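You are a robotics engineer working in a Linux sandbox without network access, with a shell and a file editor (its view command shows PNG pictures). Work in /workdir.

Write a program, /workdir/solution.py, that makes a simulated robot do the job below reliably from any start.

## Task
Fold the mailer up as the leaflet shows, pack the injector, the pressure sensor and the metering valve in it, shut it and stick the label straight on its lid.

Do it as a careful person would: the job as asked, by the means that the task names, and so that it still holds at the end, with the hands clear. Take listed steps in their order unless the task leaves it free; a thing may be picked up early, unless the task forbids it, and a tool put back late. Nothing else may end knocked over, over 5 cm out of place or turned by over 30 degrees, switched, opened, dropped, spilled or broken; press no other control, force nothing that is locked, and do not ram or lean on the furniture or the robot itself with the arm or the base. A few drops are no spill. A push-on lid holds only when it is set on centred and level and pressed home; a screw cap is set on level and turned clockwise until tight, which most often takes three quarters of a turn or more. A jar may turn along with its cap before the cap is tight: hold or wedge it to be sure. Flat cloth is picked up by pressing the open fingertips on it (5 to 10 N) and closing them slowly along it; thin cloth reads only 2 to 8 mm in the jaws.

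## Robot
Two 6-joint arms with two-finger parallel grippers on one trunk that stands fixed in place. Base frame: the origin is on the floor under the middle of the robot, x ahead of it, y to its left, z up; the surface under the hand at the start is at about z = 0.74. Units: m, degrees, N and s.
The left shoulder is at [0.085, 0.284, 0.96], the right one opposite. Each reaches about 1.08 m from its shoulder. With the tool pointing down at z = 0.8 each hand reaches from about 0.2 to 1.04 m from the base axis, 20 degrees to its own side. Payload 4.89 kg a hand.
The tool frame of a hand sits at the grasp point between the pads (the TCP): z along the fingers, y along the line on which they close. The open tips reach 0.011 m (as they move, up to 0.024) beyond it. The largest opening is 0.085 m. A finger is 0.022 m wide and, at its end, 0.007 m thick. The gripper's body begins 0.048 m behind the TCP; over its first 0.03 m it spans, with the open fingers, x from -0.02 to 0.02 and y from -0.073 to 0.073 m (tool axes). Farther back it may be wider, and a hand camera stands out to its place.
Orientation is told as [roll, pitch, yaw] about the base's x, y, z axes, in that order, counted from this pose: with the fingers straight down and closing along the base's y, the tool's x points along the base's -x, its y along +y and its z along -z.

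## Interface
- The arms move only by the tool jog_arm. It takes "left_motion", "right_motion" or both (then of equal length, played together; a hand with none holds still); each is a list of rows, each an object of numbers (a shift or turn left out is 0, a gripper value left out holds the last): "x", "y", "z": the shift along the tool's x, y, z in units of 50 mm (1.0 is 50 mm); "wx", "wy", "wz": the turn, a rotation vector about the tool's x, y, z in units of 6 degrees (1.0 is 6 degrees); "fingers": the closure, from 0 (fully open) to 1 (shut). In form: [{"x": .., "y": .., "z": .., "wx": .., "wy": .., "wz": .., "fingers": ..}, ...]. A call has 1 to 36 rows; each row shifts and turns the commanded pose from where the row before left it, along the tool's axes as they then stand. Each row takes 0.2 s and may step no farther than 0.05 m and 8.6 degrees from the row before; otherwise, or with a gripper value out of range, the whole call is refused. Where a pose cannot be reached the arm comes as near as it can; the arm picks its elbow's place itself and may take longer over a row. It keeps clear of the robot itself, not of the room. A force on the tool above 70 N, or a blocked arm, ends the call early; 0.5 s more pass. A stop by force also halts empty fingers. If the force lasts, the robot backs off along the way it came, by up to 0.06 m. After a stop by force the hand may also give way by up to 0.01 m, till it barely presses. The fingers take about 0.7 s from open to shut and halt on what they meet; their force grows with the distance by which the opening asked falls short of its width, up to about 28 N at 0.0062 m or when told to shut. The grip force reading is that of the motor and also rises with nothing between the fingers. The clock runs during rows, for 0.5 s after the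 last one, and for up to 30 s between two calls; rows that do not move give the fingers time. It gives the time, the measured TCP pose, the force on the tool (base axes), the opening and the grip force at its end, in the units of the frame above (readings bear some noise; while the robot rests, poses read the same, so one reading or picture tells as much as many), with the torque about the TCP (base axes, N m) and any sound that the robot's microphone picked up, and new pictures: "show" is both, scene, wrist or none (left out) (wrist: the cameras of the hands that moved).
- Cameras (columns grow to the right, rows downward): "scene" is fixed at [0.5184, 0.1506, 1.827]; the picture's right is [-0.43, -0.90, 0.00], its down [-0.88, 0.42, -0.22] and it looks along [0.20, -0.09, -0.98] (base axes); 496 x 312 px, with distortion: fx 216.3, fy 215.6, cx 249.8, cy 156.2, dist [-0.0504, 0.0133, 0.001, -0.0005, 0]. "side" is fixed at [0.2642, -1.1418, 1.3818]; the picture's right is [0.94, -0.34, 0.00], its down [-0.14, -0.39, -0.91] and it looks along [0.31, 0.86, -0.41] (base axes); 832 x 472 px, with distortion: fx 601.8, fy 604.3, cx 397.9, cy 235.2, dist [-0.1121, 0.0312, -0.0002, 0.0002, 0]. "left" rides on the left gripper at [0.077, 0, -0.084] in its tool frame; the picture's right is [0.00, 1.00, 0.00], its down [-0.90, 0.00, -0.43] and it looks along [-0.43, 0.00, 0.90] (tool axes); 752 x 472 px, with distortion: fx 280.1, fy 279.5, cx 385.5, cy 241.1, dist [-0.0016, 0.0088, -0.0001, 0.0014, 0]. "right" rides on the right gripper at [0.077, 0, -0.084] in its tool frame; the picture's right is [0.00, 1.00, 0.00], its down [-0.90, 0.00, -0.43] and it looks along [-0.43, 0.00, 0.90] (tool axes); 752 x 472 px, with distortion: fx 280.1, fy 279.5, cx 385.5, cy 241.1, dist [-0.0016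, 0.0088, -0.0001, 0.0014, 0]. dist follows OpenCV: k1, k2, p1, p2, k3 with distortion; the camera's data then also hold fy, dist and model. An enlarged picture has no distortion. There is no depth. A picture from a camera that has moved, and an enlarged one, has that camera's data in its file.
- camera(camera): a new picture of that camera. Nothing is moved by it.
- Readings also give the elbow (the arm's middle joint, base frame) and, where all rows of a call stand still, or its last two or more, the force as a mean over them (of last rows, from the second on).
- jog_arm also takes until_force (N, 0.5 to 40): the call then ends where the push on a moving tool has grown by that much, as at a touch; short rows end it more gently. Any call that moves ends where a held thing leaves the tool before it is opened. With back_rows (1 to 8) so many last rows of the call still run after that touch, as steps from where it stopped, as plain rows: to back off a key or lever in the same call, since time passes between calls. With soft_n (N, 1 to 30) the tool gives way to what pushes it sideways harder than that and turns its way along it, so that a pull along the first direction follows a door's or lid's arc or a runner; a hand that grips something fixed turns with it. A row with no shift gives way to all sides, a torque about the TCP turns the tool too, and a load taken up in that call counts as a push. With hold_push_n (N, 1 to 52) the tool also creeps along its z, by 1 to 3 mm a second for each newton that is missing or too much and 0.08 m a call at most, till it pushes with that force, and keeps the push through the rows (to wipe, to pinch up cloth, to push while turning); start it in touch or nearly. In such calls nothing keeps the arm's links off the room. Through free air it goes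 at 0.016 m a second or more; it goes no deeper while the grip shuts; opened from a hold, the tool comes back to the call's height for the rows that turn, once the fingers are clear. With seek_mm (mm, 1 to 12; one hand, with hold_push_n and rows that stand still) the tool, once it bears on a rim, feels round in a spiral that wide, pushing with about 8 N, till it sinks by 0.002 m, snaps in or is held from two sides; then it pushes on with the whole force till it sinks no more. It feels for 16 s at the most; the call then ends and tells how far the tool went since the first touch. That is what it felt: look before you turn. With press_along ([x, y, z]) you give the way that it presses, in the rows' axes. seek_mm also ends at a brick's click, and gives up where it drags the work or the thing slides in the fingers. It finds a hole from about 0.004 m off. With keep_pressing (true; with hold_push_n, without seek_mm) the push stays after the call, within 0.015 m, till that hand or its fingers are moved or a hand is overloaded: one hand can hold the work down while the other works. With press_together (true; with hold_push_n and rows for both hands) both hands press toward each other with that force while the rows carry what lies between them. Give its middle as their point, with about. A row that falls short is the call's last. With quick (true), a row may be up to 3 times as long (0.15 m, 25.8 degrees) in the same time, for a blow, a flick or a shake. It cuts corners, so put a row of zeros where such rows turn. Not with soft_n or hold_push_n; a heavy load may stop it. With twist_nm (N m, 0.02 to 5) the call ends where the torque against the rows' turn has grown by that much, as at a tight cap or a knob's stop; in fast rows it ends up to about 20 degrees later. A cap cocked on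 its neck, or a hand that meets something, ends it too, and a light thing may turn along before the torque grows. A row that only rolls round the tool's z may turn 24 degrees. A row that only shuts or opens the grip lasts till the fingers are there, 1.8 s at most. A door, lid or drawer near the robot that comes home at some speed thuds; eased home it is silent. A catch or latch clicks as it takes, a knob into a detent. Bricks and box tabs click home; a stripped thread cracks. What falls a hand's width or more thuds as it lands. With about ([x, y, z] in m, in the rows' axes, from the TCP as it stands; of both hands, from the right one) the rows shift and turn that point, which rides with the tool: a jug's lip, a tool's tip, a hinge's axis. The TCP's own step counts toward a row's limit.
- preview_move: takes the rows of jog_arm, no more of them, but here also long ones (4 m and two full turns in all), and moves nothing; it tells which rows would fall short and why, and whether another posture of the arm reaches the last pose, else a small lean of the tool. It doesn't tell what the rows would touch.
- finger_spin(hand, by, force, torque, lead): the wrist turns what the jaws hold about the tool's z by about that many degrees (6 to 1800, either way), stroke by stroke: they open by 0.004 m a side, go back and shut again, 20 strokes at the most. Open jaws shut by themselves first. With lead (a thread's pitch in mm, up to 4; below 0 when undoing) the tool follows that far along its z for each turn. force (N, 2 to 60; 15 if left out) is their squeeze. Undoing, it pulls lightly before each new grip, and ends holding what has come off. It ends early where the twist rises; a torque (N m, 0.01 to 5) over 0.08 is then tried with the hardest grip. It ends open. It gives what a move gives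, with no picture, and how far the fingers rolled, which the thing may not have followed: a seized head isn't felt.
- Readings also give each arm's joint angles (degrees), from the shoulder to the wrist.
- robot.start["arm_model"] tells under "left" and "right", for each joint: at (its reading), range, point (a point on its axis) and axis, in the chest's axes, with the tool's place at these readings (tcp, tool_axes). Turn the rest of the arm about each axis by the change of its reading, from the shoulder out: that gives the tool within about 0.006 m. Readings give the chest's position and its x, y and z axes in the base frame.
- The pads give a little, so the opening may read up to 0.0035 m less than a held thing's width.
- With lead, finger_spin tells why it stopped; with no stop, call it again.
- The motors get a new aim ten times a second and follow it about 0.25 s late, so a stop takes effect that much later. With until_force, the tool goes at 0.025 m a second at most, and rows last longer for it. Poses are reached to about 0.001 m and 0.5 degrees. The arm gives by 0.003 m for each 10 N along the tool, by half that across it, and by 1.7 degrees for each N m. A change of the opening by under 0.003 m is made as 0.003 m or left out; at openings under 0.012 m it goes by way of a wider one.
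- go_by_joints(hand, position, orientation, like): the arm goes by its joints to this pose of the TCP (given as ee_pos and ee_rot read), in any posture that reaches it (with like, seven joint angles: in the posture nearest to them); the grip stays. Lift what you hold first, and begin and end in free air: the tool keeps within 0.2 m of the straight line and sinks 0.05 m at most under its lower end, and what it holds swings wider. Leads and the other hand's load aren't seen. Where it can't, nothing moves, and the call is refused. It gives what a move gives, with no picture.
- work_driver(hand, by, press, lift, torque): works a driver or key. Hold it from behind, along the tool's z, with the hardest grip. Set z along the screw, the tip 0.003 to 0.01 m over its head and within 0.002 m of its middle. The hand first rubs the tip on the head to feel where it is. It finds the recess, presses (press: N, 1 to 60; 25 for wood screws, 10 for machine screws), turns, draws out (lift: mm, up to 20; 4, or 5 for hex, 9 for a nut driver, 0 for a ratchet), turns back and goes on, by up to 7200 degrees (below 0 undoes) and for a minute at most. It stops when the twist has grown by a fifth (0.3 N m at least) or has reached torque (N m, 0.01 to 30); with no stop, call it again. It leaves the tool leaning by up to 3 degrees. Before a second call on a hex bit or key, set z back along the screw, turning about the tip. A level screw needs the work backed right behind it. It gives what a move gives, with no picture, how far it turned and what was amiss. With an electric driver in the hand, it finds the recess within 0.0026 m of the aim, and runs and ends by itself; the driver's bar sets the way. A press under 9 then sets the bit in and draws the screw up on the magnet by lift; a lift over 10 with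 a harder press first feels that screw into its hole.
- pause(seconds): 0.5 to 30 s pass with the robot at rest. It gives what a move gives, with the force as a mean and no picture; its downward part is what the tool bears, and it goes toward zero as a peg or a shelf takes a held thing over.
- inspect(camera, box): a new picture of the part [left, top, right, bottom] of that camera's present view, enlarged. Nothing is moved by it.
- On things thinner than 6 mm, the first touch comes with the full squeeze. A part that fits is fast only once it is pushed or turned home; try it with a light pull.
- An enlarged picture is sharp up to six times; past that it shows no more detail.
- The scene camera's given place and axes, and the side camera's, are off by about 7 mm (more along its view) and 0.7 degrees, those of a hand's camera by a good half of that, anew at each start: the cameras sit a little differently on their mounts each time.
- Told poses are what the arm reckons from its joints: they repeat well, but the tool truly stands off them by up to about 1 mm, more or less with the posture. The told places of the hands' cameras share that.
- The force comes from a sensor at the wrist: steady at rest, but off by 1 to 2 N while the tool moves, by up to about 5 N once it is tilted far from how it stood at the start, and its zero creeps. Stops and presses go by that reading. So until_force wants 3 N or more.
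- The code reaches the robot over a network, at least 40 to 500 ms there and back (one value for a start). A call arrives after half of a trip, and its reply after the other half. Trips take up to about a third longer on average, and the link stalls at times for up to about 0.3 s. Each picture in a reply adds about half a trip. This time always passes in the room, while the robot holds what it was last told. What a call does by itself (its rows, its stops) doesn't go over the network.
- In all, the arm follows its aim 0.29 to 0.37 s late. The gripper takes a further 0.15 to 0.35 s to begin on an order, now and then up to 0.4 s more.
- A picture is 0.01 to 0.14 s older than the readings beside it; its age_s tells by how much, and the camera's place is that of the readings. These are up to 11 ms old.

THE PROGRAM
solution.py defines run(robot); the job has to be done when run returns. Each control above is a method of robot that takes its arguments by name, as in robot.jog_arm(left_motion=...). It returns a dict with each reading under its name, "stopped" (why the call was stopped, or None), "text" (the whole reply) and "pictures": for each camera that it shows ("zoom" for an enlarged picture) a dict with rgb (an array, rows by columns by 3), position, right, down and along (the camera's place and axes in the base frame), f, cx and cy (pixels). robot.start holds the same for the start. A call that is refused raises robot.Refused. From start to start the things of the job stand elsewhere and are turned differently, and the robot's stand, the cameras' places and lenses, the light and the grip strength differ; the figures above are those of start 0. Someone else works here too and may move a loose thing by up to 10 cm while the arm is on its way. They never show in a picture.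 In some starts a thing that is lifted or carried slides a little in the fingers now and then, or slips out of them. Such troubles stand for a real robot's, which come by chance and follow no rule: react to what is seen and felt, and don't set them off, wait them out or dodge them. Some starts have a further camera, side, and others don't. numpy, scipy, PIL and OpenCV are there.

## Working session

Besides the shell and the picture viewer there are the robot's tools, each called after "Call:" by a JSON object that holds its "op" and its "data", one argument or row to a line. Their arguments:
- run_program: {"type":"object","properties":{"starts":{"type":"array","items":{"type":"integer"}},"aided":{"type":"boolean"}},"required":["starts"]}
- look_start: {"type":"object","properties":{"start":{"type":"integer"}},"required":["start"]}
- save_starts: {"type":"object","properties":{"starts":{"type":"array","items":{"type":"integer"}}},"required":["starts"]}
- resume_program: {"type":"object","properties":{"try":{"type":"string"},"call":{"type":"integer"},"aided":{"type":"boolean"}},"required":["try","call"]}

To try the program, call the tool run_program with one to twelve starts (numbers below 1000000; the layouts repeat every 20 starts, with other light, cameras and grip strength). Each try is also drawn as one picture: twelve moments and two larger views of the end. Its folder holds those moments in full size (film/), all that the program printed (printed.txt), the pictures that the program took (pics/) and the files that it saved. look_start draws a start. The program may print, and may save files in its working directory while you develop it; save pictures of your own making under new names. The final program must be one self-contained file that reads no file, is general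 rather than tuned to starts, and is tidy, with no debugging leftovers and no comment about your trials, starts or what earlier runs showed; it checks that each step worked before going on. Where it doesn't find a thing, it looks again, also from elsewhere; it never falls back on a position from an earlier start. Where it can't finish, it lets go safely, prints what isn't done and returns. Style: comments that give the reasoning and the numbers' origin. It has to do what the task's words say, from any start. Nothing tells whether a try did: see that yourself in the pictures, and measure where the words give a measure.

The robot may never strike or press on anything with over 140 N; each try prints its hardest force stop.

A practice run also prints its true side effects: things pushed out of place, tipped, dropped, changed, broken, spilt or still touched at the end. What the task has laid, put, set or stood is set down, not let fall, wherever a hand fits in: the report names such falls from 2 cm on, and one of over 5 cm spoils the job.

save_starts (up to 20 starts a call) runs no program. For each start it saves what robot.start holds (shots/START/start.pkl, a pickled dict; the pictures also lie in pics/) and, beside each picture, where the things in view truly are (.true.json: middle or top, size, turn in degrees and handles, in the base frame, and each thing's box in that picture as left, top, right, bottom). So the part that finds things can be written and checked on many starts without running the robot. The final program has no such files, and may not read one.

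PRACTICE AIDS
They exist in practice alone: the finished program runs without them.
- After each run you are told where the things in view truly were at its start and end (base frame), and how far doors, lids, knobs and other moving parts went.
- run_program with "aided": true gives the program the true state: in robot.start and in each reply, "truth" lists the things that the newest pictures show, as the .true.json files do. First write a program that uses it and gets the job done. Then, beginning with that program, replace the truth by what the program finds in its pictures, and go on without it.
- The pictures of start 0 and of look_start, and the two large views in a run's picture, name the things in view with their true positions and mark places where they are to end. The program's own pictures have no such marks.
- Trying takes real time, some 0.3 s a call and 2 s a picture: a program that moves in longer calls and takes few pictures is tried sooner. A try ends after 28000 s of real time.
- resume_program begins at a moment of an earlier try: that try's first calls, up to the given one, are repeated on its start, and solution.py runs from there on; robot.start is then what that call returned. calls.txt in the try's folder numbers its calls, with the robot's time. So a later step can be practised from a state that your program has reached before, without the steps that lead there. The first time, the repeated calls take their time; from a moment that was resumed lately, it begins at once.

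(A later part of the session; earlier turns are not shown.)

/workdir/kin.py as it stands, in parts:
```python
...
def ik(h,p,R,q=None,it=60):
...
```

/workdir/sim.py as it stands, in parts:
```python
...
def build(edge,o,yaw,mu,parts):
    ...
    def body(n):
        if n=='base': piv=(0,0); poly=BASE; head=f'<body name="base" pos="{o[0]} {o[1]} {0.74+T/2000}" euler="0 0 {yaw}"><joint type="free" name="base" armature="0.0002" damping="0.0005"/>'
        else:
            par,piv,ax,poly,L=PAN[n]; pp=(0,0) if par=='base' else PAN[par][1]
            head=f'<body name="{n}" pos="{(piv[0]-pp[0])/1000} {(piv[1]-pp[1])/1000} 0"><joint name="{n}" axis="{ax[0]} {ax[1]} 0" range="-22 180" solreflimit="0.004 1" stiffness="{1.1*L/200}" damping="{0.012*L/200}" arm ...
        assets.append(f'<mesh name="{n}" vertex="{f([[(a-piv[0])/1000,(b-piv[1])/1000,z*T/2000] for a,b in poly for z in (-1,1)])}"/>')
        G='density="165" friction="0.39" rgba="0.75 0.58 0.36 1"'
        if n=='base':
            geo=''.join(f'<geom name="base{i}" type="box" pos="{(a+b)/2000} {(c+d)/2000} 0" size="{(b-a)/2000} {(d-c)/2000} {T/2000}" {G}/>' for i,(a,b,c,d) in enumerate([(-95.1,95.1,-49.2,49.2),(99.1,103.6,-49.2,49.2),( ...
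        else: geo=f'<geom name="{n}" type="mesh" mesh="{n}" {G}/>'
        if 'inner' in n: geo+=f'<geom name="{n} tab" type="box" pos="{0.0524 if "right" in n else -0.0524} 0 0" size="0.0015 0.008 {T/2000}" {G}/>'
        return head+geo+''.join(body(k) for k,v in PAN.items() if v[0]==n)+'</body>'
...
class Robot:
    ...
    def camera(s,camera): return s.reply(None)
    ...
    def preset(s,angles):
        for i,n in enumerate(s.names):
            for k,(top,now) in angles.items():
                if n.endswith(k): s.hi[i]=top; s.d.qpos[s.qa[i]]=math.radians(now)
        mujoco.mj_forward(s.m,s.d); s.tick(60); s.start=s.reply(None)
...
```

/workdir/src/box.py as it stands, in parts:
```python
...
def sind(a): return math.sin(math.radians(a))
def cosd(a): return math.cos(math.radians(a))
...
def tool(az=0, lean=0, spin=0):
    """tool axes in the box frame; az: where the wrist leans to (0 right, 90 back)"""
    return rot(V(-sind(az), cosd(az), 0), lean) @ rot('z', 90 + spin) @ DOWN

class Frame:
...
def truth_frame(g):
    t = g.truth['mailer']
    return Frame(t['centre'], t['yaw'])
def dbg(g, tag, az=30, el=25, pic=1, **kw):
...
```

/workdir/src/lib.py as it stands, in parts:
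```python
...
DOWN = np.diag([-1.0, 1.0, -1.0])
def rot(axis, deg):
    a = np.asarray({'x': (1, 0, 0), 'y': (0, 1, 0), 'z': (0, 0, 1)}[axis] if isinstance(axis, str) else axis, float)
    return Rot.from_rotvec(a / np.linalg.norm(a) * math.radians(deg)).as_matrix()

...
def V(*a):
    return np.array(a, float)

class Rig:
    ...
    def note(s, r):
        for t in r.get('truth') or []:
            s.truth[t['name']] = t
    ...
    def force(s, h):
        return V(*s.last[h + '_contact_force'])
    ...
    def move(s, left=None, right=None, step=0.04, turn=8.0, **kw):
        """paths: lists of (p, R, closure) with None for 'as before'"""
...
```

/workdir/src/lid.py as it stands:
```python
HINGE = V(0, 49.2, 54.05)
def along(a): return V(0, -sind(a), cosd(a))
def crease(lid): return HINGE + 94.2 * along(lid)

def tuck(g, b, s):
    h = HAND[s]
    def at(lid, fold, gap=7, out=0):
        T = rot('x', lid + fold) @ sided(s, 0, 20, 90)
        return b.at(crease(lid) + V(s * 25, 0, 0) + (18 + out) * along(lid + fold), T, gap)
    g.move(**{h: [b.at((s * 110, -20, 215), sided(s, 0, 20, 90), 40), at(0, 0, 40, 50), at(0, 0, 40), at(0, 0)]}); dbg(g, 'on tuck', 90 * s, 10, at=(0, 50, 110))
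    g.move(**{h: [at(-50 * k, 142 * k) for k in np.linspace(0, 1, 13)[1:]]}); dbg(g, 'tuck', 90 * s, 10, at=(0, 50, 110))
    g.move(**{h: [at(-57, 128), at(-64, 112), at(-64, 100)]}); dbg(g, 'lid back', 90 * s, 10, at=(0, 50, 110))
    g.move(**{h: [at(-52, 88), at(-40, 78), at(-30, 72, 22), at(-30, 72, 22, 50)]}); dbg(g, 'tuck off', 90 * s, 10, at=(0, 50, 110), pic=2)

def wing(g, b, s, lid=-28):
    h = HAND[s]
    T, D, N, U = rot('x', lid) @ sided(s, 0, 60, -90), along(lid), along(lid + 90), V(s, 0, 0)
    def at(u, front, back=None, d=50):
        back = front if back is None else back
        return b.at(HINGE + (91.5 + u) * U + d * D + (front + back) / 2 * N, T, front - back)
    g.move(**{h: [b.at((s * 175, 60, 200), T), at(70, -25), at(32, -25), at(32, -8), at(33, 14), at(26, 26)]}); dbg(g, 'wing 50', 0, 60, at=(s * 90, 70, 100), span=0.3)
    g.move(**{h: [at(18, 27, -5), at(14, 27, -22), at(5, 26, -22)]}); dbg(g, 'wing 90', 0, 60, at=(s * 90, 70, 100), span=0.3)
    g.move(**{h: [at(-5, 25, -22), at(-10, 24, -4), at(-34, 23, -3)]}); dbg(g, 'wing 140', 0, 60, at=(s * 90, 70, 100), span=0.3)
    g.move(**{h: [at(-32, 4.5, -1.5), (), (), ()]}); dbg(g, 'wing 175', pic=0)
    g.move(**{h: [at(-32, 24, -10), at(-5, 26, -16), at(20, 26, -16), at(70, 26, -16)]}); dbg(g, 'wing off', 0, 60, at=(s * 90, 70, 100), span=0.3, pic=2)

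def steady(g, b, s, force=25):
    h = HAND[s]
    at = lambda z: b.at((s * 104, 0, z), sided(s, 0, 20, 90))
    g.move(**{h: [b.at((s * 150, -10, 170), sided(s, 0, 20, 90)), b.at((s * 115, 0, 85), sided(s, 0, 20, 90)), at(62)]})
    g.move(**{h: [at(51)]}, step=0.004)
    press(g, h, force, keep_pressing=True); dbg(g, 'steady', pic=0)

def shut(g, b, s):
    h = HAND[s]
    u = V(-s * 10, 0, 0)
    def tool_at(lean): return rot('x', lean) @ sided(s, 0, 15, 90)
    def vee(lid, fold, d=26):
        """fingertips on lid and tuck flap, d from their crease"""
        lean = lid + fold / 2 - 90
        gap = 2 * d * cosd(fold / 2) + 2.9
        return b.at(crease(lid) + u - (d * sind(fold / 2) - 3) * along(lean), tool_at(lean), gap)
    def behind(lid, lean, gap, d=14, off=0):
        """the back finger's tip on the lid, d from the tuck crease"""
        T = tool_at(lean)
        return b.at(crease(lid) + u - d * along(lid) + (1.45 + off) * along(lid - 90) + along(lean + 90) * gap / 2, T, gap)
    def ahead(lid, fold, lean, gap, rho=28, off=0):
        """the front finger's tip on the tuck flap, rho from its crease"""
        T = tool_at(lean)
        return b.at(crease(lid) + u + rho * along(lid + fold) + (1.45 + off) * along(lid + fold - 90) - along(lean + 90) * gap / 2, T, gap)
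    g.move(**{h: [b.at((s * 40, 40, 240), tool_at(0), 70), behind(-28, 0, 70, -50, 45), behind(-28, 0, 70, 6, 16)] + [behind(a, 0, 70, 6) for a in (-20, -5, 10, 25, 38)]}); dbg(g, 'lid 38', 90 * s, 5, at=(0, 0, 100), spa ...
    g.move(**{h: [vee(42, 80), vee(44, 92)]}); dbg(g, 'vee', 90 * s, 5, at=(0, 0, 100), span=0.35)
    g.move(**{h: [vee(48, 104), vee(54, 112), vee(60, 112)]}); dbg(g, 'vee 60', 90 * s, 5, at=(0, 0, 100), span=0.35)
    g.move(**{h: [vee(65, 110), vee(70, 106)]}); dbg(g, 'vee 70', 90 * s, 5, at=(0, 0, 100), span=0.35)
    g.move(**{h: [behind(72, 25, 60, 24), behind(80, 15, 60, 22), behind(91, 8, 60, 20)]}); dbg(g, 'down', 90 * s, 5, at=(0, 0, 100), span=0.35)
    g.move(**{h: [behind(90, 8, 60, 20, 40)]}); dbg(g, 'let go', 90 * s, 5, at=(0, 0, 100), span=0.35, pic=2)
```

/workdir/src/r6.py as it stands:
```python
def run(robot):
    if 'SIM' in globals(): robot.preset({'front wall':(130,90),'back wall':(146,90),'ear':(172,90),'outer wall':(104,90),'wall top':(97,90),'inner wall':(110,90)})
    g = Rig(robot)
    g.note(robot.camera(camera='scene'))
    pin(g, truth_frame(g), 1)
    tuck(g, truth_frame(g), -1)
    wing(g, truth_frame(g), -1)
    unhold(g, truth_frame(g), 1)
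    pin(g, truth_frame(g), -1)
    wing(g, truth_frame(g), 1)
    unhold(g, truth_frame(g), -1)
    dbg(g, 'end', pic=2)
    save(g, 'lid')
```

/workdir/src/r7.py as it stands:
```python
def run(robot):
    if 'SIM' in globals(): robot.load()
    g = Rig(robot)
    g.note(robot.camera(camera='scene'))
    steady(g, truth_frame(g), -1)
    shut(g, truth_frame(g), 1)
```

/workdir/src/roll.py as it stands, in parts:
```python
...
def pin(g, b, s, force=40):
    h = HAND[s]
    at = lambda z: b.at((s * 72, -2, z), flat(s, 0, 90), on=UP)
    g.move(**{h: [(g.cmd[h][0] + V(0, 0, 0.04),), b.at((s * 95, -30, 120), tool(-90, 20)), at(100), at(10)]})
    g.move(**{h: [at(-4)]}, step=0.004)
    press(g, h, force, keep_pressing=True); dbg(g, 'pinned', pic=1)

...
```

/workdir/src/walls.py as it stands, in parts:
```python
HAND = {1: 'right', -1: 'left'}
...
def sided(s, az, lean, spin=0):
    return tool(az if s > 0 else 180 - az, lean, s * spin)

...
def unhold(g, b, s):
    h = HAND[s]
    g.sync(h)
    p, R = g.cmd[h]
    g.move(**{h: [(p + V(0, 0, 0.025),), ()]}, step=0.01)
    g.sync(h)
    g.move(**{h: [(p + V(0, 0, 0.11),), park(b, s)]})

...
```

```bash
cd /workdir && cat kin.py && cat > reach.py <<'E'
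import numpy as np, kin
from scipy.spatial.transform import Rotation as Rot
ns={}; exec(open('src/lib.py').read()+open('src/box.py').read()+open('src/walls.py').read()+open('src/roll.py').read()+open('src/lid.py').read(),ns); globals().update(ns)
def go(h,p,R,n=12):
    p0=np.array([0.6,0.25 if h=='left' else -0.25,1.0]); q=None; rv=Rot.from_matrix(kin.DOWN.T@R).as_rotvec(); worst=0
    for k in np.linspace(0,1,n):
        q,e=kin.ik(h,p0+(p-p0)*k,kin.DOWN@Rot.from_rotvec(rv*k).as_matrix(),q,40); worst=max(worst,e)
    return np.round(q).astype(int).tolist(),round(worst,3)
if __name__=='__main__':
  for x in (0.56,0.67,0.72):
    b=Frame((x,0.0),-90)
    for s in (-1,1):
      for lid,lean,spin in ((-12,55,90),(0,55,90),(-12,45,90),(-25,45,90),(0,55,-90)):
        p,R,_=b.at((s*70,60,105),rot('x',lid)@sided(s,0,lean,spin)); print(x,HAND[s],lid,lean,spin,go(HAND[s],p,R))
      p,R,_=b.at((s*25,70,135),rot('x',105)@sided(s,0,20,90)); print(x,HAND[s],'tuck',go(HAND[s],p,R))
E
python3 reach.py
```

```text
import pickle, numpy as np, math
from scipy.spatial.transform import Rotation as Rot
exec(open('/workdir/src/lib.py').read())
M=pickle.load(open('/workdir/shots/0/start.pkl','rb'))['arm_model']
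IDX=[0,1,3,4,5,6]
def rm(a,t):
    K=np.array([[0,-a[2],a[1]],[a[2],0,-a[0]],[-a[1],a[0],0]]); return np.eye(3)+math.sin(t)*K+(1-math.cos(t))*K@K
def fk(h,q):
    m=M[h]; R=np.eye(3); t=np.zeros(3); pts=[];ax=[]
    for i,a in zip(IDX,q):
        w=np.array(m['axis'][i]); w/=np.linalg.norm(w); p=np.array(m['point'][i])
        pts.append(R@p+t+[0,0,0.96]); ax.append(R@w)
        Ri=rm(w,math.radians(a-m['at'][i])); t=R@(p-Ri@p)+t; R=R@Ri
    return R@np.array(m['tcp'])+t+[0,0,0.96], R@np.array(m['tool_axes']).T, np.array(pts), np.array(ax)
def ik(h,p,R,q=None,it=60):
    m=M[h]; q=np.array([m['at'][i] for i in IDX]) if q is None else np.array(q,float)
    lo,hi=np.array([m['range'][i] for i in IDX]).T
    for _ in range(it):
        p0,R0,pts,ax=fk(h,q)
        e=np.r_[p-p0,0.3*Rot.from_matrix(R@R0.T).as_rotvec()]
        if np.linalg.norm(e)<2e-4: break
        J=np.vstack([np.cross(ax,p0-pts).T,0.3*ax.T])
        d=np.degrees(np.linalg.solve(J.T@J+1e-4*np.eye(6),J.T@e)); d*=min(1,12/np.abs(d).max())
        q=np.clip(q+d,lo,hi)
    return q,np.linalg.norm(e)
if __name__=='__main__':
    print(ik('right',V(0.7606,-0.0498,0.9821),from_rpy(0.2,21,0.1)))
    print(fk('right',[13.5,5.1,97.5,102.7,90,13.5])[2])
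    for name,R in [('down',DOWN)]+[(f'pitch{p}',from_rpy(0,p,0)) for p in (60,45,30,15,-30,-60,-85)]+[(f'roll{r}',from_rpy(r,0,0)) for r in (30,60,85,-30,-60)]:
        print(name, np.round(R[:,2],2))
        for y in (-0.25,0,0.2):
            s=''
            for x in np.arange(0.5,0.96,0.05):
                q,e=ik('right',V(x,y,0.77),R); s+=f'{q[2]:5.0f}' if e<1e-3 else '    -'
            print('   y',y,s)
0.56 left -12 55 90 ([0, 34, 105, 127, 35, -90], np.float64(0.0))
0.56 left 0 55 90 ([0, 33, 111, 144, 35, -90], np.float64(0.0))
0.56 left -12 45 90 ([3, 32, 102, 125, 45, -86], np.float64(0.0))
0.56 left -25 45 90 ([3, 36, 93, 107, 44, -87], np.float64(0.0))
0.56 left 0 55 -90 ([0, 33, 111, 144, 35, 90], np.float64(0.0))
0.56 left tuck ([25, 70, 102, 273, 95, -96], np.float64(0.026))
0.56 right -12 55 90 ([0, 34, 105, 127, 35, -90], np.float64(0.0))
0.56 right 0 55 90 ([0, 33, 111, 144, 35, -90], np.float64(0.0))
0.56 right -12 45 90 ([3, 32, 102, 125, 45, -86], np.float64(0.0))
0.56 right -25 45 90 ([2, 36, 93, 107, 44, -87], np.float64(0.0))
0.56 right 0 55 -90 ([0, 33, 111, 144, 35, 90], np.float64(0.0))
0.56 right tuck ([25, 71, 102, 273, 95, -96], np.float64(0.026))
0.67 left -12 55 90 ([0, 45, 84, 117, 35, -90], np.float64(0.0))
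0.67 left 0 55 90 ([0, 43, 91, 134, 35, -90], np.float64(0.0))
0.67 left -12 45 90 ([2, 44, 81, 115, 45, -87], np.float64(0.0))
0.67 left -25 45 90 ([2, 49, 70, 95, 44, -87], np.float64(0.0))
0.67 left 0 55 -90 ([0, 43, 91, 134, 35, 90], np.float64(0.0))
0.67 left tuck ([20, 73, 87, 264, 90, -95], np.float64(0.0))
0.67 right -12 55 90 ([0, 45, 84, 117, 35, -90], np.float64(0.0))
0.67 right 0 55 90 ([0, 43, 91, 134, 35, -90], np.float64(0.0))
0.67 right -12 45 90 ([2, 44, 81, 115, 45, -87], np.float64(0.0))
0.67 right -25 45 90 ([2, 49, 70, 95, 44, -87], np.float64(0.0))
0.67 right 0 55 -90 ([0, 43, 91, 134, 35, 90], np.float64(0.0))
0.67 right tuck ([20, 73, 87, 264, 90, -95], np.float64(0.0))
0.72 left -12 55 90 ([0, 50, 73, 111, 35, -90], np.float64(0.0))
0.72 left 0 55 90 ([0, 48, 81, 129, 35, -90], np.float64(0.0))
0.72 left -12 45 90 ([2, 49, 70, 109, 45, -87], np.float64(0.0))
0.72 left -25 45 90 ([2, 55, 57, 89, 44, -87], np.float64(0.0))
0.72 left 0 55 -90 ([0, 48, 81, 129, 35, 90], np.float64(0.0))
0.72 left tuck ([18, 76, 78, 258, 88, -95], np.float64(0.0))
0.72 right -12 55 90 ([0, 50, 73, 111, 35, -90], np.float64(0.0))
0.72 right 0 55 90 ([0, 48, 81, 129, 35, -90], np.float64(0.0))
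0.72 right -12 45 90 ([2, 49, 70, 109, 45, -87], np.float64(0.0))
0.72 right -25 45 90 ([2, 55, 57, 89, 44, -87], np.float64(0.0))
0.72 right 0 55 -90 ([0, 48, 81, 129, 35, 90], np.float64(0.0))
0.72 right tuck ([18, 76, 78, 258, 88, -95], np.float64(0.0))
```

```bash
cd /workdir && python3 - <<'E'
s=open('src/lid.py').read()
a=s.index('def tuck'); b=s.index('def steady')
s=s[:a]+'''def tuck(g, b, s):
    h = HAND[s]
    def at(lid, fold, gap=7, out=0):
        T = rot('x', lid + fold) @ sided(s, 0, 20, 90)
        return b.at(crease(lid) + V(s * 25, 0, 0) + (20 + out) * along(lid + fold), T, gap)
    g.move(**{h: [b.at((s * 110, -20, 215), sided(s, 0, 20, 90), 40), at(0, 0, 40, 50), at(0, 0, 40), at(0, 0), (), ()]}); dbg(g, 'on tuck', 90 * s, 10, at=(0, 50, 110))
    g.move(**{h: [at(-22 * k, 124 * k) for k in np.linspace(0, 1, 13)[1:]]}); dbg(g, 'tuck', 90 * s, 10, at=(0, 50, 110))
    g.move(**{h: [at(-22, 105), at(-16, 85), at(-10, 68, 24), at(-8, 62, 24, 50)]}); dbg(g, 'tuck off', 90 * s, 10, at=(0, 50, 110), pic=2)

def wing(g, b, s, lid=-8):
    h = HAND[s]
    T, D, N, U = rot('x', lid) @ sided(s, 0, 52, 90), along(lid), along(lid + 90), V(s, 0, 0)
    def at(u, front, back=None, d=48):
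        back = front if back is None else back
        return b.at(HINGE + (91.5 + u) * U + d * D + (front + back) / 2 * N, T, front - back)
    g.move(**{h: [b.at((s * 175, 30, 200), T), at(70, -30), at(32, -30), at(32, -8), at(34, 16), at(29, 30)]}); dbg(g, 'wing 50', 0, 60, at=(s * 90, 70, 100), span=0.3)
    g.move(**{h: [at(24, 30, 0), at(19, 29, -22), at(9, 26, -22)]}); dbg(g, 'wing 90', 0, 60, at=(s * 90, 70, 100), span=0.3)
    g.move(**{h: [at(-1, 24, -22), at(-6, 23, -4), at(-32, 21, -3)]}); dbg(g, 'wing 140', 0, 60, at=(s * 90, 70, 100), span=0.3)
    g.move(**{h: [at(-30, 4.5, -1.5), (), (), ()]}); dbg(g, 'wing 175', pic=0)
    g.move(**{h: [at(-30, 24, -10), at(-5, 26, -16), at(20, 26, -16), at(70, 26, -16)]}); dbg(g, 'wing off', 0, 60, at=(s * 90, 70, 100), span=0.3, pic=2)

'''+s[b:]
s=s.replace("behind(-28, 0, 70, -50, 45), behind(-28, 0, 70, 6, 16)] + [behind(a, 0, 70, 6) for a in (-20, -5, 10, 25, 38)]","behind(-10, 0, 80, -50, 25), behind(-10, 0, 80, 6, 20)] + [behind(a, 0, 75, 6) for a in (-5, 10, 25, 38)]")
open('src/lid.py','w').write(s)
s=open('sim.py').read().replace('range="-22 180"','range="-30 180"'); open('sim.py','w').write(s)
E
cat > s.sh <<'E'
#!/bin/bash
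# usage: s.sh "<src files>" state "kwargs"
python3 mk.py src/box.py src/walls.py src/roll.py src/lid.py $1 && python3 sim.py ${2:--} "${3:-edge=0.603,o=(0.67,-0.03),yaw=-90}" 2>&1 | sed -E 's/(fw|bw|[lr][fb]e|[lr]ow|[lr]wt|[lr]iw)=[0-9]+ //g; s/[LR]pad>([lr]p|base0) [0-9.]+,? ?//g' | grep -v '^ *$' | cut -c1-170
E
chmod +x s.sh; ./s.sh src/r6.py; ./s.sh src/r7.py lid
```

```text
[pinned] t=8 (0.670 -0.030 -90.1 t0) L F[0, 0, 0] e0 g85 R F[5, 0, 40] e6 g0
       Rcoupler>fw 6.5, 
[on tuck] t=13 lid=7 (0.669 -0.030 -90.2 t0) L F[1, 1, 3] e1 g14 R F[3, 0, 40] e6 g0
       Rcoupler>fw 6.2, Lpad>tf 19.9
[tuck] t=18 lid=-11 tf=122 (0.669 -0.030 -90.3 t0) L F[-1, 2, 10] e2 g12 R F[3, 0, 40] e6 g0
       Rcoupler>fw 5.8, Lpad>tf 14.3, 
[tuck off] t=20 lid=-3 tf=62 (0.669 -0.030 -90.4 t0) L F[0, 0, 0] e0 g22 R F[2, 0, 40] e6 g0
       Rcoupler>fw 5.4, Lpad>tf 16.2, 
[wing 50] t=24 lid=12 tf=60 llw=32 (0.663 -0.029 -87.2 t1) L F[4, 8, -2] e2 g0 R F[-4, 0, 40] e7 g0
       Rcoupler>fw 4.7, Lfollower>llw 4.2, Rbase>tf 0.3, Lpad>llw 9.7
[wing 90] t=25 lid=3 tf=60 llw=88 (0.663 -0.030 -87.5 t0) L F[0, 5, 2] e2 g47 R F[-1, -1, 40] e7 g0
       Rcoupler>fw 3.5, Lpad>llw 12.5, 
[wing 140] t=26 lid=-2 tf=59 llw=154 (0.664 -0.030 -88.0 t0) L F[-1, 4, 2] e1 g23 R F[0, -2, 40] e7 g0
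       Rcoupler>fw 3.2, Lpad>llw 7.5, Lpad>lid 3.0
[wing 175] t=27 tf=59 llw=179 (0.664 -0.030 -88.0 t0) L F[-1, -2, 2] e1 g5 R F[1, -1, 40] e6 g0
       Rcoupler>fw 2.8, Lpad>lid 5.1, Lpad>llw 4.6, 
[wing off] t=29 tf=58 llw=94 (0.664 -0.030 -88.0 t0) L F[0, 0, 0] e0 g41 R F[1, 0, 40] e6 g0
       Rcoupler>fw 2.6, Lpad>lid 1.3, Lpad>llw 2.6, 
[pinned] t=43 tf=56 llw=91 (0.672 -0.035 -83.9 t0) L F[5, 0, 40] e6 g0 R F[0, 0, 0] e0 g0
       Rcoupler>fw 2.0, Lcoupler>fw 5.7, 
[wing 50] t=47 lid=13 tf=56 rlw=30 llw=90 (0.666 -0.036 -87.0 t0) L F[-3, -1, 40] e7 g0 R F[5, -7, -2] e2 g0
       Lcoupler>fw 5.6, Rfollower>rlw 4.3, Lbase>tf 0.6, Rpad>rlw 9.8
[wing 90] t=48 lid=15 tf=54 rlw=32 llw=90 (0.665 -0.036 -87.5 t0) L F[-3, 2, 40] e7 g0 R F[6, -11, 2] e4 g48
       Lcoupler>fw 6.9, Rpad>rlw 11.0, Lbase>tf 1.5, Rfollower>rlw 9.8
[wing 140] t=49 lid=14 tf=36 rlw=13 llw=90 (0.660 -0.037 -90.3 t0) L F[-8, 1, 40] e7 g0 R F[10, -7, 4] e4 g22
       Lcoupler>fw 12.5, Lbase>tf 3.3, Rfollower>rlw 12.7, Rpad>rlw 5.8, Rfollower>lid 6.6, Ldriver>lid 10.0
[wing 175] t=51 lid=6 tf=47 rlw=13 llw=90 (0.660 -0.037 -90.3 t0) L F[-3, 0, 40] e7 g0 R F[0, 0, 0] e0 g4
       Lcoupler>fw 1.8, Lbase>tf 0.8, Rfollower>rlw 2.8, Rcoupler>lid 0.5
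[wing off] t=52 lid=5 tf=47 rlw=12 llw=88 (0.657 -0.038 -92.3 t0) L F[-3, -3, 40] e7 g0 R F[0, 0, 0] e0 g41
       Lcoupler>fw 8.5, Rfollower>rlw 7.9, Lbase>tf 3.3, Ldriver>lid 4.7, Ldriver>llw 1.9
[end] t=57 lid=2 tf=49 rlw=11 llw=87 (0.674 -0.031 -100.6 t0) L F[0, 0, 0] e0 g0 R F[0, 0, 0] e0 g41
       Ldriver>llw 0.9, 
sim 57 s in 9 s
[steady] t=63 lid=2 tf=51 rlw=10 llw=87 (0.674 -0.031 -100.6 t0) L F[1, 3, 25] e4 g0 R F[0, 0, 0] e0 g41
       Lpad>lwt 12.1
[lid 38] t=66 lid=39 tf=52 rlw=-4 llw=87 (0.673 -0.031 -100.7 t0) L F[1, 7, 25] e4 g0 R F[1, -1, 2] e1 g75
       Lpad>lwt 13.0, Rpad>lid 2.6
[vee] t=67 lid=42 tf=66 rlw=6 llw=87 (0.673 -0.032 -100.7 t0) L F[1, 7, 25] e4 g0 R F[-2, 4, 24] e8 g56
       Rpad>lid 54.7, Lpad>lwt 13.5, Rpad>tf 52.7
[vee 60] t=69 lid=56 tf=84 rlw=3 llw=88 (0.673 -0.032 -100.6 t0) L F[1, 8, 25] e4 g0 R F[-1, 0, 18] e6 g52
       Rpad>lid 56.4, Rpad>tf 46.9, Lpad>lwt 13.4, 
[vee 70] t=70 lid=65 tf=83 llw=88 (0.673 -0.032 -100.6 t0) L F[2, 8, 25] e4 g0 R F[-3, -1, 17] e6 g52
       Rpad>lid 57.5, Rpad>tf 44.0, Lpad>lwt 13.3, 
[down] t=71 lid=93 tf=10 rlw=-25 llw=88 (0.673 -0.032 -100.6 t0) L F[2, 8, 25] e4 g0 R F[-3, -1, 14] e5 g61
       Rpad>lid 57.4, Rpad>tf 43.4, Lpad>lwt 13.3, 
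[let go] t=72 lid=69 tf=47 rlw=-4 llw=88 (0.673 -0.033 -100.7 t0) L F[2, 8, 25] e4 g0 R F[1, 0, 1] e0 g59
       Rpad>lid 10.5, Rpad>tf 11.3, Lpad>lwt 13.4, 
sim 72 s in 3 s
```

```bash
cd /workdir && python3 - <<'E'
s=open('src/lid.py').read()
a=s.index('def wing'); b=s.index('def steady')
s=s[:a]+'''def wing(g, b, s):
    h = HAND[s]
    view = dict(az=0, el=60, at=(s * 90, 50, 100), span=0.3)
    root = HINGE + V(s * 91.5, 0, 52)
    def turned(a, gap=6, out=0):
        return b.at(root + (20 + out) * V(s * cosd(a), -sind(a), 0), sided(s, -a, 55, 90 - a), gap)
    def astride(u, front, back):
        return b.at(root + V(s * u, -(front + back) / 2, -3), sided(s, 0, 55, 90), front - back)
    g.move(**{h: [b.at((s * 185, 30, 190), sided(s, 0, 40, 90), 40), turned(0, 40, 45), turned(0, 40), turned(0), (), ()]}); dbg(g, 'on wing', **view)
    g.move(**{h: [turned(a) for a in range(8, 121, 8)]}); dbg(g, 'wing 120', **view)
    g.move(**{h: [turned(105), turned(90), turned(75, 12), turned(62, 24), turned(62, 24, 42)]}); dbg(g, 'wing rest', **view)
    g.move(**{h: [astride(55, 26, -16), astride(20, 26, -16), astride(2, 25, -16), astride(-5, 23, -4), astride(-32, 21, -3)]}); dbg(g, 'wing 140', **view)
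    g.move(**{h: [astride(-30, 5, -2), (), (), ()]}); dbg(g, 'wing 175', pic=0)
    g.move(**{h: [astride(-30, 24, -8), astride(-5, 26, -12), astride(20, 26, -12), astride(70, 26, -12)]}); dbg(g, 'wing off', **view, pic=2)

'''+s[b:]
a=s.index('def shut')
s=s[:a]+'''def shut(g, b, s):
    h = HAND[s]
    view = dict(az=90 * s, el=5, at=(0, 0, 100), span=0.35)
    def on_tuck(lid, fold, off=0): return crease(lid) + 27 * along(lid + fold) + (1.45 + off) * along(lid + fold - 90)
    def on_lid(lid, d, off=0): return crease(lid) - d * along(lid) + (1.45 + off) * along(lid - 90)
    def jaws(tip, finger, lean, gap):
        """the inner edge of the front (-1) or back (+1) fingertip at a point"""
        return b.at(tip + V(-s * 5, 0, 2.5) + finger * along(lean + 90) * gap / 2, rot('x', lean) @ sided(s, 0, 12, 90), gap)
    def vee(lid, fold, off=0):
        front = on_tuck(lid, fold, off)
        span = on_lid(lid, 24, 3 + off) - front
        return jaws(front, -1, max(0, math.degrees(math.atan2(span[2], span[1]))), min(44, np.linalg.norm(span)))
    g.move(**{h: [b.at((s * 60, 20, 235), sided(s, 0, 12, 90), 44), vee(-8, 55, 25)] + [vee(a, 60) for a in (-5, 5, 15, 25)] + [vee(35, 68)]}); dbg(g, 'lid 35', **view)
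    g.move(**{h: [vee(42, 80), vee(46, 92)]}); dbg(g, 'vee', **view)
    g.move(**{h: [vee(50, 104), vee(55, 112), vee(60, 112)]}); dbg(g, 'vee 60', **view)
    g.move(**{h: [vee(65, 111), vee(70, 107)]}); dbg(g, 'vee 70', **view)
    g.move(**{h: [jaws(on_lid(73, 24), 1, 25, 50), jaws(on_lid(80, 22), 1, 15, 55), jaws(on_lid(92, 20), 1, 8, 55)]}); dbg(g, 'down', **view)
    g.move(**{h: [jaws(on_lid(90, 20, 50), 1, 8, 55)]}); dbg(g, 'let go', **view, pic=2)
'''
open('src/lid.py','w').write(s)
s=open('src/r6.py').read().replace("    tuck(g, truth_frame(g), -1)\n","").replace("    wing(g, truth_frame(g), 1)\n","    wing(g, truth_frame(g), 1)\n    tuck(g, truth_frame(g), 1)\n"); open('src/r6.py','w').write(s)
E
./s.sh src/r6.py; cp v/sim.png v/sim0.png; ./s.sh src/r7.py lid
```

```text
[pinned] t=8 (0.670 -0.030 -90.1 t0) L F[0, 0, 0] e0 g85 R F[5, 0, 40] e6 g0
       Rcoupler>fw 6.5, 
[on wing] t=13 lid=5 llw=2 (0.669 -0.030 -90.2 t0) L F[2, 0, 1] e0 g4 R F[3, 0, 40] e6 g0
       Rcoupler>fw 5.5, Lpad>llw 3.3
[wing 120] t=16 lid=4 llw=118 (0.668 -0.030 -89.7 t0) L F[0, 2, 1] e1 g4 R F[2, -1, 40] e6 g0
       Rcoupler>fw 5.7, Lpad>llw 6.1, 
[wing rest] t=19 llw=60 (0.668 -0.030 -89.7 t0) L F[0, 0, 0] e0 g22 R F[2, 0, 40] e6 g0
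       Rcoupler>fw 4.9, Lpad>llw 3.0, 
[wing 140] t=22 lid=3 llw=152 (0.668 -0.030 -90.0 t0) L F[1, 5, 2] e2 g23 R F[2, -1, 40] e6 g0
       Rcoupler>fw 4.3, Lpad>llw 6.1, Lpad>lid 7.2
[wing 175] t=23 lid=2 llw=177 (0.668 -0.030 -90.0 t0) L F[1, -1, 1] e0 g6 R F[2, -1, 40] e6 g0
       Rcoupler>fw 2.3, Lpad>lid 8.4, Lpad>llw 4.9, 
[wing off] t=24 llw=92 (0.668 -0.030 -90.0 t0) L F[0, 0, 0] e0 g37 R F[2, 0, 40] e6 g0
       Rcoupler>fw 2.2, Lpad>lid 3.2, Lpad>llw 2.7, 
[pinned] t=38 llw=90 (0.667 -0.030 -89.9 t0) L F[5, 0, 40] e6 g0 R F[0, 0, 0] e0 g0
       Rcoupler>fw 1.8, Lcoupler>fw 5.9, 
[on wing] t=43 lid=5 rlw=2 llw=89 (0.667 -0.030 -89.8 t0) L F[3, 0, 40] e6 g0 R F[2, 0, 1] e0 g4
       Lcoupler>fw 5.4, Rpad>rlw 3.2
[wing 120] t=46 lid=4 rlw=118 llw=88 (0.666 -0.030 -90.3 t0) L F[2, 1, 40] e6 g0 R F[0, -2, 1] e1 g4
       Lcoupler>fw 5.9, Rpad>rlw 6.2, 
[wing rest] t=49 rlw=60 llw=88 (0.665 -0.030 -90.3 t0) L F[2, 0, 40] e6 g0 R F[0, 0, 0] e0 g22
       Lcoupler>fw 5.3, Rpad>rlw 2.9, 
[wing 140] t=52 lid=3 rlw=152 llw=88 (0.666 -0.030 -90.0 t0) L F[2, 1, 40] e6 g0 R F[1, -5, 2] e2 g23
       Lcoupler>fw 4.6, Rpad>rlw 6.0, Rpad>lid 9.9
[wing 175] t=53 lid=2 rlw=177 llw=88 (0.665 -0.030 -90.0 t0) L F[2, 0, 40] e6 g0 R F[0, 1, 1] e0 g6
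       Lcoupler>fw 2.3, Rpad>lid 8.5, Rpad>rlw 4.9, 
[wing off] t=54 rlw=92 llw=88 (0.665 -0.030 -90.0 t0) L F[2, 0, 40] e6 g0 R F[0, 0, 0] e0 g37
       Lcoupler>fw 2.2, Rpad>lid 3.1, Rpad>rlw 2.7, 
[on tuck] t=58 lid=6 rlw=92 llw=87 (0.665 -0.030 -90.0 t0) L F[2, 0, 40] e6 g0 R F[1, 0, 3] e1 g19
       Lcoupler>fw 2.0, Rpad>tf 19.8
[tuck] t=63 lid=-10 tf=118 rlw=91 llw=87 (0.665 -0.030 -89.9 t0) L F[2, 0, 40] e6 g0 R F[-3, -3, 4] e1 g20
       Lcoupler>fw 1.8, Rpad>tf 6.1, 
[tuck off] t=65 lid=-7 tf=60 rlw=90 llw=87 (0.665 -0.030 -89.8 t0) L F[2, 0, 40] e6 g0 R F[0, 0, 0] e0 g22
       Lcoupler>fw 2.3, Rpad>tf 4.1, 
[end] t=70 lid=-6 tf=58 rlw=89 llw=86 (0.666 -0.030 -89.9 t0) L F[0, 0, 0] e0 g0 R F[0, 0, 0] e0 g22
       Lcoupler>fw 1.8, 
sim 70 s in 11 s
[steady] t=76 lid=-5 tf=56 rlw=88 llw=86 (0.666 -0.030 -89.9 t0) L F[0, 3, 25] e4 g0 R F[0, 0, 0] e0 g22
       Lpad>lwt 12.1
[lid 35] t=80 lid=26 tf=79 rlw=88 llw=86 (0.665 -0.031 -89.9 t0) L F[0, 8, 25] e4 g0 R F[-1, -1, 4] e2 g43
       Lpad>lwt 13.0, Rpad>tf 2.9, Rpad>lid 3.0
[vee] t=81 lid=42 tf=93 rlw=88 llw=88 (0.666 -0.031 -89.9 t0) L F[0, 8, 25] e4 g0 R F[-3, -1, 4] e2 g39
       Rpad>lid 5.3, Rpad>tf 4.9, Lpad>lwt 13.1, 
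[vee 60] t=82 lid=58 tf=109 rlw=88 llw=88 (0.666 -0.031 -89.8 t0) L F[0, 8, 25] e4 g0 R F[-4, -1, 4] e2 g33
       Rpad>lid 8.3, Rpad>tf 6.8, Lpad>lwt 13.2, 
[vee 70] t=83 lid=68 tf=104 rlw=88 llw=88 (0.666 -0.032 -89.7 t0) L F[0, 8, 25] e4 g0 R F[-4, -1, 3] e2 g34
       Rpad>lid 2.8, Rpad>tf 5.1, Lpad>lwt 13.3, 
[down] t=85 lid=90 tf=88 rlw=88 llw=88 (0.666 -0.032 -89.8 t0) L F[0, 8, 25] e4 g0 R F[1, -1, 3] e1 g54
       Rpad>tf 3.2, Lpad>lwt 13.6, Rpad>lid 5.8
[let go] t=86 lid=89 tf=88 rlw=88 llw=88 (0.666 -0.032 -89.8 t0) L F[0, 8, 25] e4 g0 R F[0, 0, 0] e0 g54
       Lpad>lwt 13.4, 
sim 86 s in 3 s
```

View /workdir/v/sim0.png

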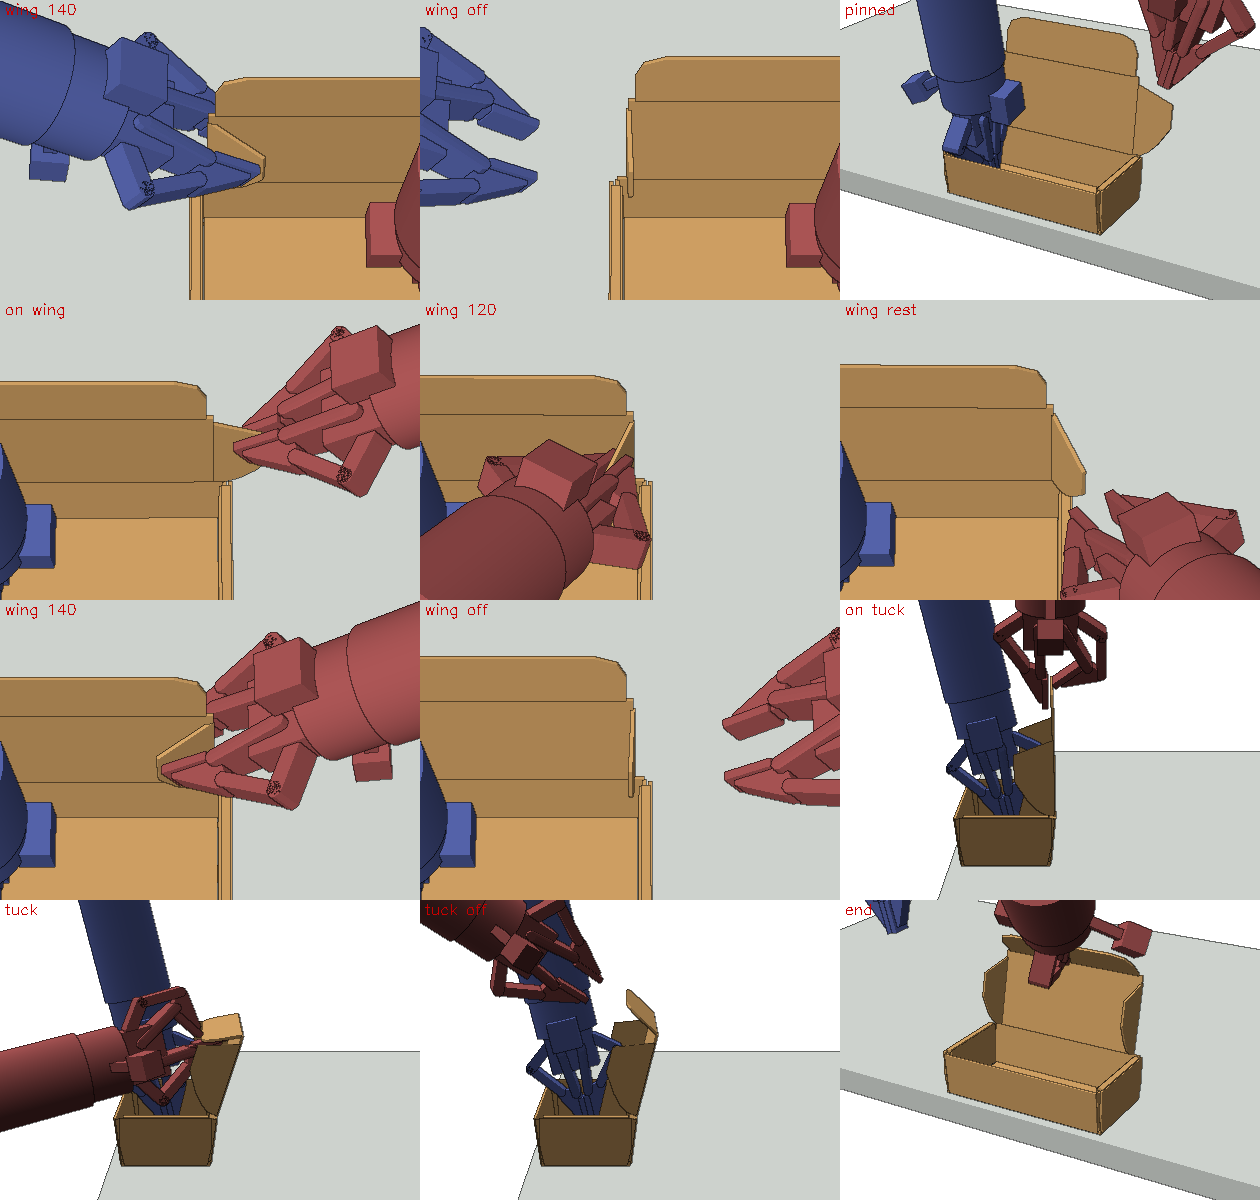

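```bash
cd /workdir && cat > src/r6.py <<'E'
def run(robot):
    if 'SIM' in globals(): robot.preset({'front wall':(130,90),'back wall':(146,90),'ear':(172,90),'outer wall':(104,90),'wall top':(97,90),'inner wall':(110,90)})
    g = Rig(robot)
    g.note(robot.camera(camera='scene'))
    pin(g, truth_frame(g), 1)
    wing(g, truth_frame(g), -1)
    unhold(g, truth_frame(g), 1)
    pin(g, truth_frame(g), -1)
    wing(g, truth_frame(g), 1)
    tuck(g, truth_frame(g), 1)
    b = truth_frame(g)
    T = tool(-90, 50, 90)
    at = lambda a, off=0: b.at(HINGE + V(30, 0, 0) + 62 * along(a) + (1.45 + off) * along(a + 90), T, on=along(a + 90))
    g.move(right=[b.at((40, -30, 140), T), at(0, 15)])
    for a in (-15, -25, -35, -45, -55):
        g.move(right=[at(a)], step=0.005); dbg(g, f'back {a}', pic=0)
        if np.linalg.norm(g.force('right')) > 7: break
    g.move(right=[at(-20), at(0, 15), b.at((40, -30, 140), T)]); dbg(g, 'rest', pic=0)
    unhold(g, truth_frame(g), -1)
    dbg(g, 'end', pic=2)
E
./s.sh src/r6.py | tail -14
```

```text
       Lcoupler>fw 2.5, Rcoupler>tf 0.2
[back -25] t=70 lid=-13 tf=56 rlw=89 llw=86 (0.665 -0.030 -89.8 t0) L F[1, 0, 40] e6 g0 R F[-1, 0, 1] e1 g0
       Lcoupler>fw 2.6, Rcoupler>tf 0.2, Rpad>lid 0.8
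[back -35] t=71 lid=-22 tf=56 rlw=89 llw=86 (0.665 -0.030 -89.8 t0) L F[1, 0, 40] e6 g0 R F[-1, 0, 3] e1 g0
       Lcoupler>fw 2.6, Rpad>lid 1.3, 
[back -45] t=72 lid=-30 tf=56 rlw=89 llw=86 (0.665 -0.030 -89.8 t0) L F[1, 0, 40] e6 g0 R F[-2, 0, 4] e1 g0
       Lcoupler>fw 2.6, Rpad>lid 2.4, 
[back -55] t=73 lid=-31 tf=56 rlw=89 llw=86 (0.665 -0.030 -89.7 t0) L F[2, 0, 40] e6 g0 R F[-7, 0, 18] e6 g0
       Lcoupler>fw 3.1, Rpad>lid 6.6, 
[rest] t=74 lid=-12 tf=55 rlw=89 llw=86 (0.665 -0.030 -89.7 t0) L F[1, 0, 40] e6 g0 R F[0, 0, 0] e0 g0
       Lcoupler>fw 2.1, Rpad>lid 0.6
[end] t=79 lid=-11 tf=55 rlw=88 llw=86 (0.666 -0.030 -89.8 t0) L F[0, 0, 0] e0 g0 R F[0, 0, 0] e0 g0
       Lcoupler>fw 1.4, 
sim 79 s in 13 s
```

Call:
{"op": "resume_program", "data": {
  "try": "035_start14",
  "call": 103,
  "aided": true
}}

```text
start 14: the program ran to its end; ended at 318 s after 38 calls; force stops 0; side effects: none; picture: runs/037_start14/film.png
truly, at the start (base frame, m): mailer middle [0.715, -0.007, 0.741], turned -85.0 degrees; injector middle [0.649, 0.325, 0.75], turned -84.0 degrees; mailer inside top [0.719, -0.007, 0.743], turned -85.0 degrees; pressure sensor middle [0.802, 0.307, 0.752], turned -74.0 degrees; metering valve middle [0.89, 0.216, 0.751], turned -115.0 degrees; label middle [0.722, -0.403, 0.816], turned -114.0 degrees; mailer right front ear middle [0.651, -0.134, 0.741], turned to -0.0 degrees (shut 90.0, open 0.0); mailer right inner wall middle [0.73, -0.195, 0.741], turned to 0.0 degrees (shut 90.0, open 0.0); mailer right wall top middle [0.728, -0.167, 0.741], turned to 0.0 degrees (shut 90.0, open 0.0); mailer right outer wall middle [0.725, -0.137, 0.741], turned to -0.0 degrees (shut 90.0, open 0.0); mailer front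 wall middle [0.64, -0.013, 0.741], turned to 0.0 degrees (shut 90.0, open 0.0); mailer right back ear middle [0.798, -0.122, 0.741], turned to 0.0 degrees (shut 90.0, open 0.0); label feeder middle [0.77, -0.424, 0.777], turned -114.0 degrees; mailer left inner wall middle [0.7, 0.181, 0.741], turned to 0.0 degrees (shut 90.0, open 0.0); mailer left wall top middle [0.702, 0.152, 0.741], turned to -0.0 degrees (shut 90.0, open 0.0); mailer left outer wall middle [0.704, 0.122, 0.741], turned to -0.0 degrees (shut 90.0, open 0.0)
truly, at the end (base frame, m): mailer middle [0.65, -0.032, 0.741], turned -94.0 degrees; injector middle [0.649, 0.325, 0.75], turned -84.0 degrees; mailer inside top [0.654, -0.033, 0.743], turned -94.0 degrees; pressure sensor middle [0.802, 0.307, 0.752], turned -74.0 degrees; metering valve middle [0.89, 0.216, 0.751], turned -115.0 degrees; label middle [0.722, -0.403, 0.816], turned -114.0 degrees; mailer right lid wing middle [0.691, -0.127, 0.846], turned to 92.8 degrees (shut 90.0, open 0.0); mailer tuck flap middle [0.721, -0.037, 0.905], turned to 44.7 degrees (shut 90.0, open 0.0); mailer right wall top middle [0.643, -0.132, 0.794], turned to 94.2 degrees (shut 90.0, open 0.0); mailer lid middle [0.715, -0.037, 0.839], turned to -18.8 degrees (shut 90.0, open 0.0); mailer front wall middle [0.6, -0.029, 0.768], turned to 89.1 degrees (shut 90.0, open 0.0); mailer right front ear middle [0.615, -0.13, 0.767], turned to 89.4 degrees (shut 90.0, open 0.0); mailer right inner wall middle [0.643, -0.129, 0.768], turned to 85.0 degrees (shut 90.0, open 0.0); mailer right outer wall middle [0.643, -0.136, 0.768], turned to 89.5 degrees (shut 90.0, open 0.0); mailer left lid wing middle [0.704, 0.055, 0.846], turned to 93.2 degrees (shut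 90.0, open 0.0); mailer back wall middle [0.699, -0.036, 0.768], turned to 89.1 degrees (shut 90.0, open 0.0)
truly, parts that move: mailer right front ear turns from 90 (shut) to 0 (open) degrees: -0 at the start, -0 to 89.4 on the way, 89.4 at the end; mailer right inner wall turns from 90 (shut) to 0 (open) degrees: 0 at the start, 0 to 85 on the way, 85 at the end; mailer right wall top turns from 90 (shut) to 0 (open) degrees: 0 at the start, 0 to 94.5 on the way, 94.2 at the end; mailer right outer wall turns from 90 (shut) to 0 (open) degrees: -0 at the start, -0 to 89.5 on the way, 89.5 at the end; mailer front wall turns from 90 (shut) to 0 (open) degrees: 0 at the start, 0 to 89.2 on the way, 89.1 at the end; mailer right back ear turns from 90 (shut) to 0 (open) degrees: 0 at the start, 0 to 0 on the way, 0 at the end; mailer left inner wall turns from 90 (shut) to 0 (open) degrees: 0 at the start, 0 to 85.4 on the way, 85.4 at the end; mailer left wall top turns from 90 (shut) to 0 (open) degrees: -0 at the start, -0 to 94.1 on the way, 93.8 at the end
33 -94.0 t0) L F[0, -2, 1] e1 g38 R F[1, -2, 39] e6 g0
[pinned] t=268 liw=85 low=90 lfe=89 lwt=94 llw=93 fw=86 bw=90 riw=85 (0.654 -0.034 -95.0 t0) L F[2, 0, 38] e6 g0 R F[0, 1, 0] e1 g0
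[on wing] t=272 liw=85 low=90 lfe=89 lwt=94 llw=93 fw=86 rwt=94 bw=90 row=90 (0.654 -0.034 -95.0 t0) L F[1, 0, 38] e6 g0 R F[1, 0, 0] e1 g6
[wing 120] t=276 liw=85 rlw=118 low=90 lfe=89 lwt=94 rwt=94 llw=93 fw=86 bw=91 (0.654 -0.034 -95.0 t0) L F[2, 0, 38] e6 g0 R F[-1, 0, 1] e1 g6
[wing rest] t=280 liw=85 low=90 lfe=89 lwt=94 rlw=60 rwt=94 llw=93 fw=86 bw=90 row=90 (0.654 -0.034 -94.0 t0) L F[1, 0, 38] e6 g0 R F[1, 0, 2] e0 g24
[wing 140] t=284 rlw=150 liw=85 low=90 lfe=89 lwt=94 rwt=94 llw=93 fw=86 bw=90 (0.654 -0.034 -94.0 t0) L F[1, 0, 38] e6 g0 R F[1, 0, -1] e1 g24
[wing 175] t=286 rlw=172 liw=85 low=90 lfe=89 lwt=94 rwt=94 llw=93 fw=85 bw=90 (0.654 -0.034 -94.0 t0) L F[2, 0, 38] e6 g0 R F[0, -1, 2] e1 g8
[wing off] t=288 liw=85 low=90 lfe=89 lwt=94 llw=93 fw=85 bw=90 rlw=93 rwt=94 (0.654 -0.034 -94.0 t0) L F[1, 1, 39] e6 g0 R F[1, 1, 0] e2 g39
[on tuck] t=292 liw=85 low=90 lfe=89 lwt=94 llw=93 fw=85 bw=90 rlw=93 (0.654 -0.034 -94.0 t0) L F[1, 0, 40] e6 g0 R F[0, 0, 0] e1 g7
[tuck] t=298 liw=85 low=89 tf=112 lfe=89 lwt=94 lid=-7 rlw=93 fw=85 bw=87 llw=93 (0.654 -0.034 -94.0 t0) L F[2, 0, 39] e6 g0 R F[1, 2, 14] e7 g9
[tuck off] t=300 liw=85 low=90 lfe=89 lwt=94 tf=57 fw=85 llw=93 bw=89 rlw=93 (0.654 -0.034 -94.0 t0) L F[1, 0, 40] e6 g0 R F[1, 0, 2] e1 g24
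[back -15] t=305 liw=85 low=89 lfe=89 lwt=94 lid=-8 tf=45 rlw=93 fw=85 bw=87 llw=93 (0.654 -0.034 -94.0 t0) L F[1, 0, 40] e6 g0 R F[-2, 2, 2] e1 g0
[back -25] t=306 liw=85 low=89 lfe=89 lwt=94 lid=-14 tf=45 rlw=93 fw=85 bw=85 llw=93 (0.654 -0.034 -94.0 t0) L F[1, 0, 40] e6 g0 R F[-3, 0, 4] e2 g0
[back -35] t=308 liw=85 low=89 lfe=89 lwt=94 lid=-24 tf=45 rlw=93 fw=85 bw=85 llw=93 (0.654 -0.034 -94.0 t0) L F[2, 0, 40] e6 g0 R F[-2, 2, 5] e2 g0
[back -45] t=309 liw=85 low=89 lfe=89 lwt=94 lid=-34 tf=45 rlw=93 fw=85 bw=85 llw=93 (0.654 -0.034 -94.0 t0) L F[1, 0, 40] e6 g0 R F[-2, 1, 5] e2 g0
[back -55] t=310 liw=85 low=89 lid=-44 lfe=89 lwt=94 rlw=93 tf=45 fw=85 bw=85 llw=93 (0.654 -0.034 -94.0 t0) L F[1, 0, 40] e6 g0 R F[-1, 0, 6] e2 g0
[rest] t=312 liw=85 low=90 lfe=89 lwt=94 fw=85 bw=89 llw=93 rlw=93 lid=-19 rwt=94 (0.654 -0.034 -94.0 t0) L F[1, 0, 40] e6 g0 R F[0, 1, 2] e1 g0
[end] t=317 rlw=93 tf=45 rwt=94 lid=-19 fw=89 rfe=89 riw=85 row=90 llw=93 bw=89 (0.650 -0.032 -94.0 t0) L F[0, -1, 0] e1 g0 R F[1, 1, 2] e1 g0
```

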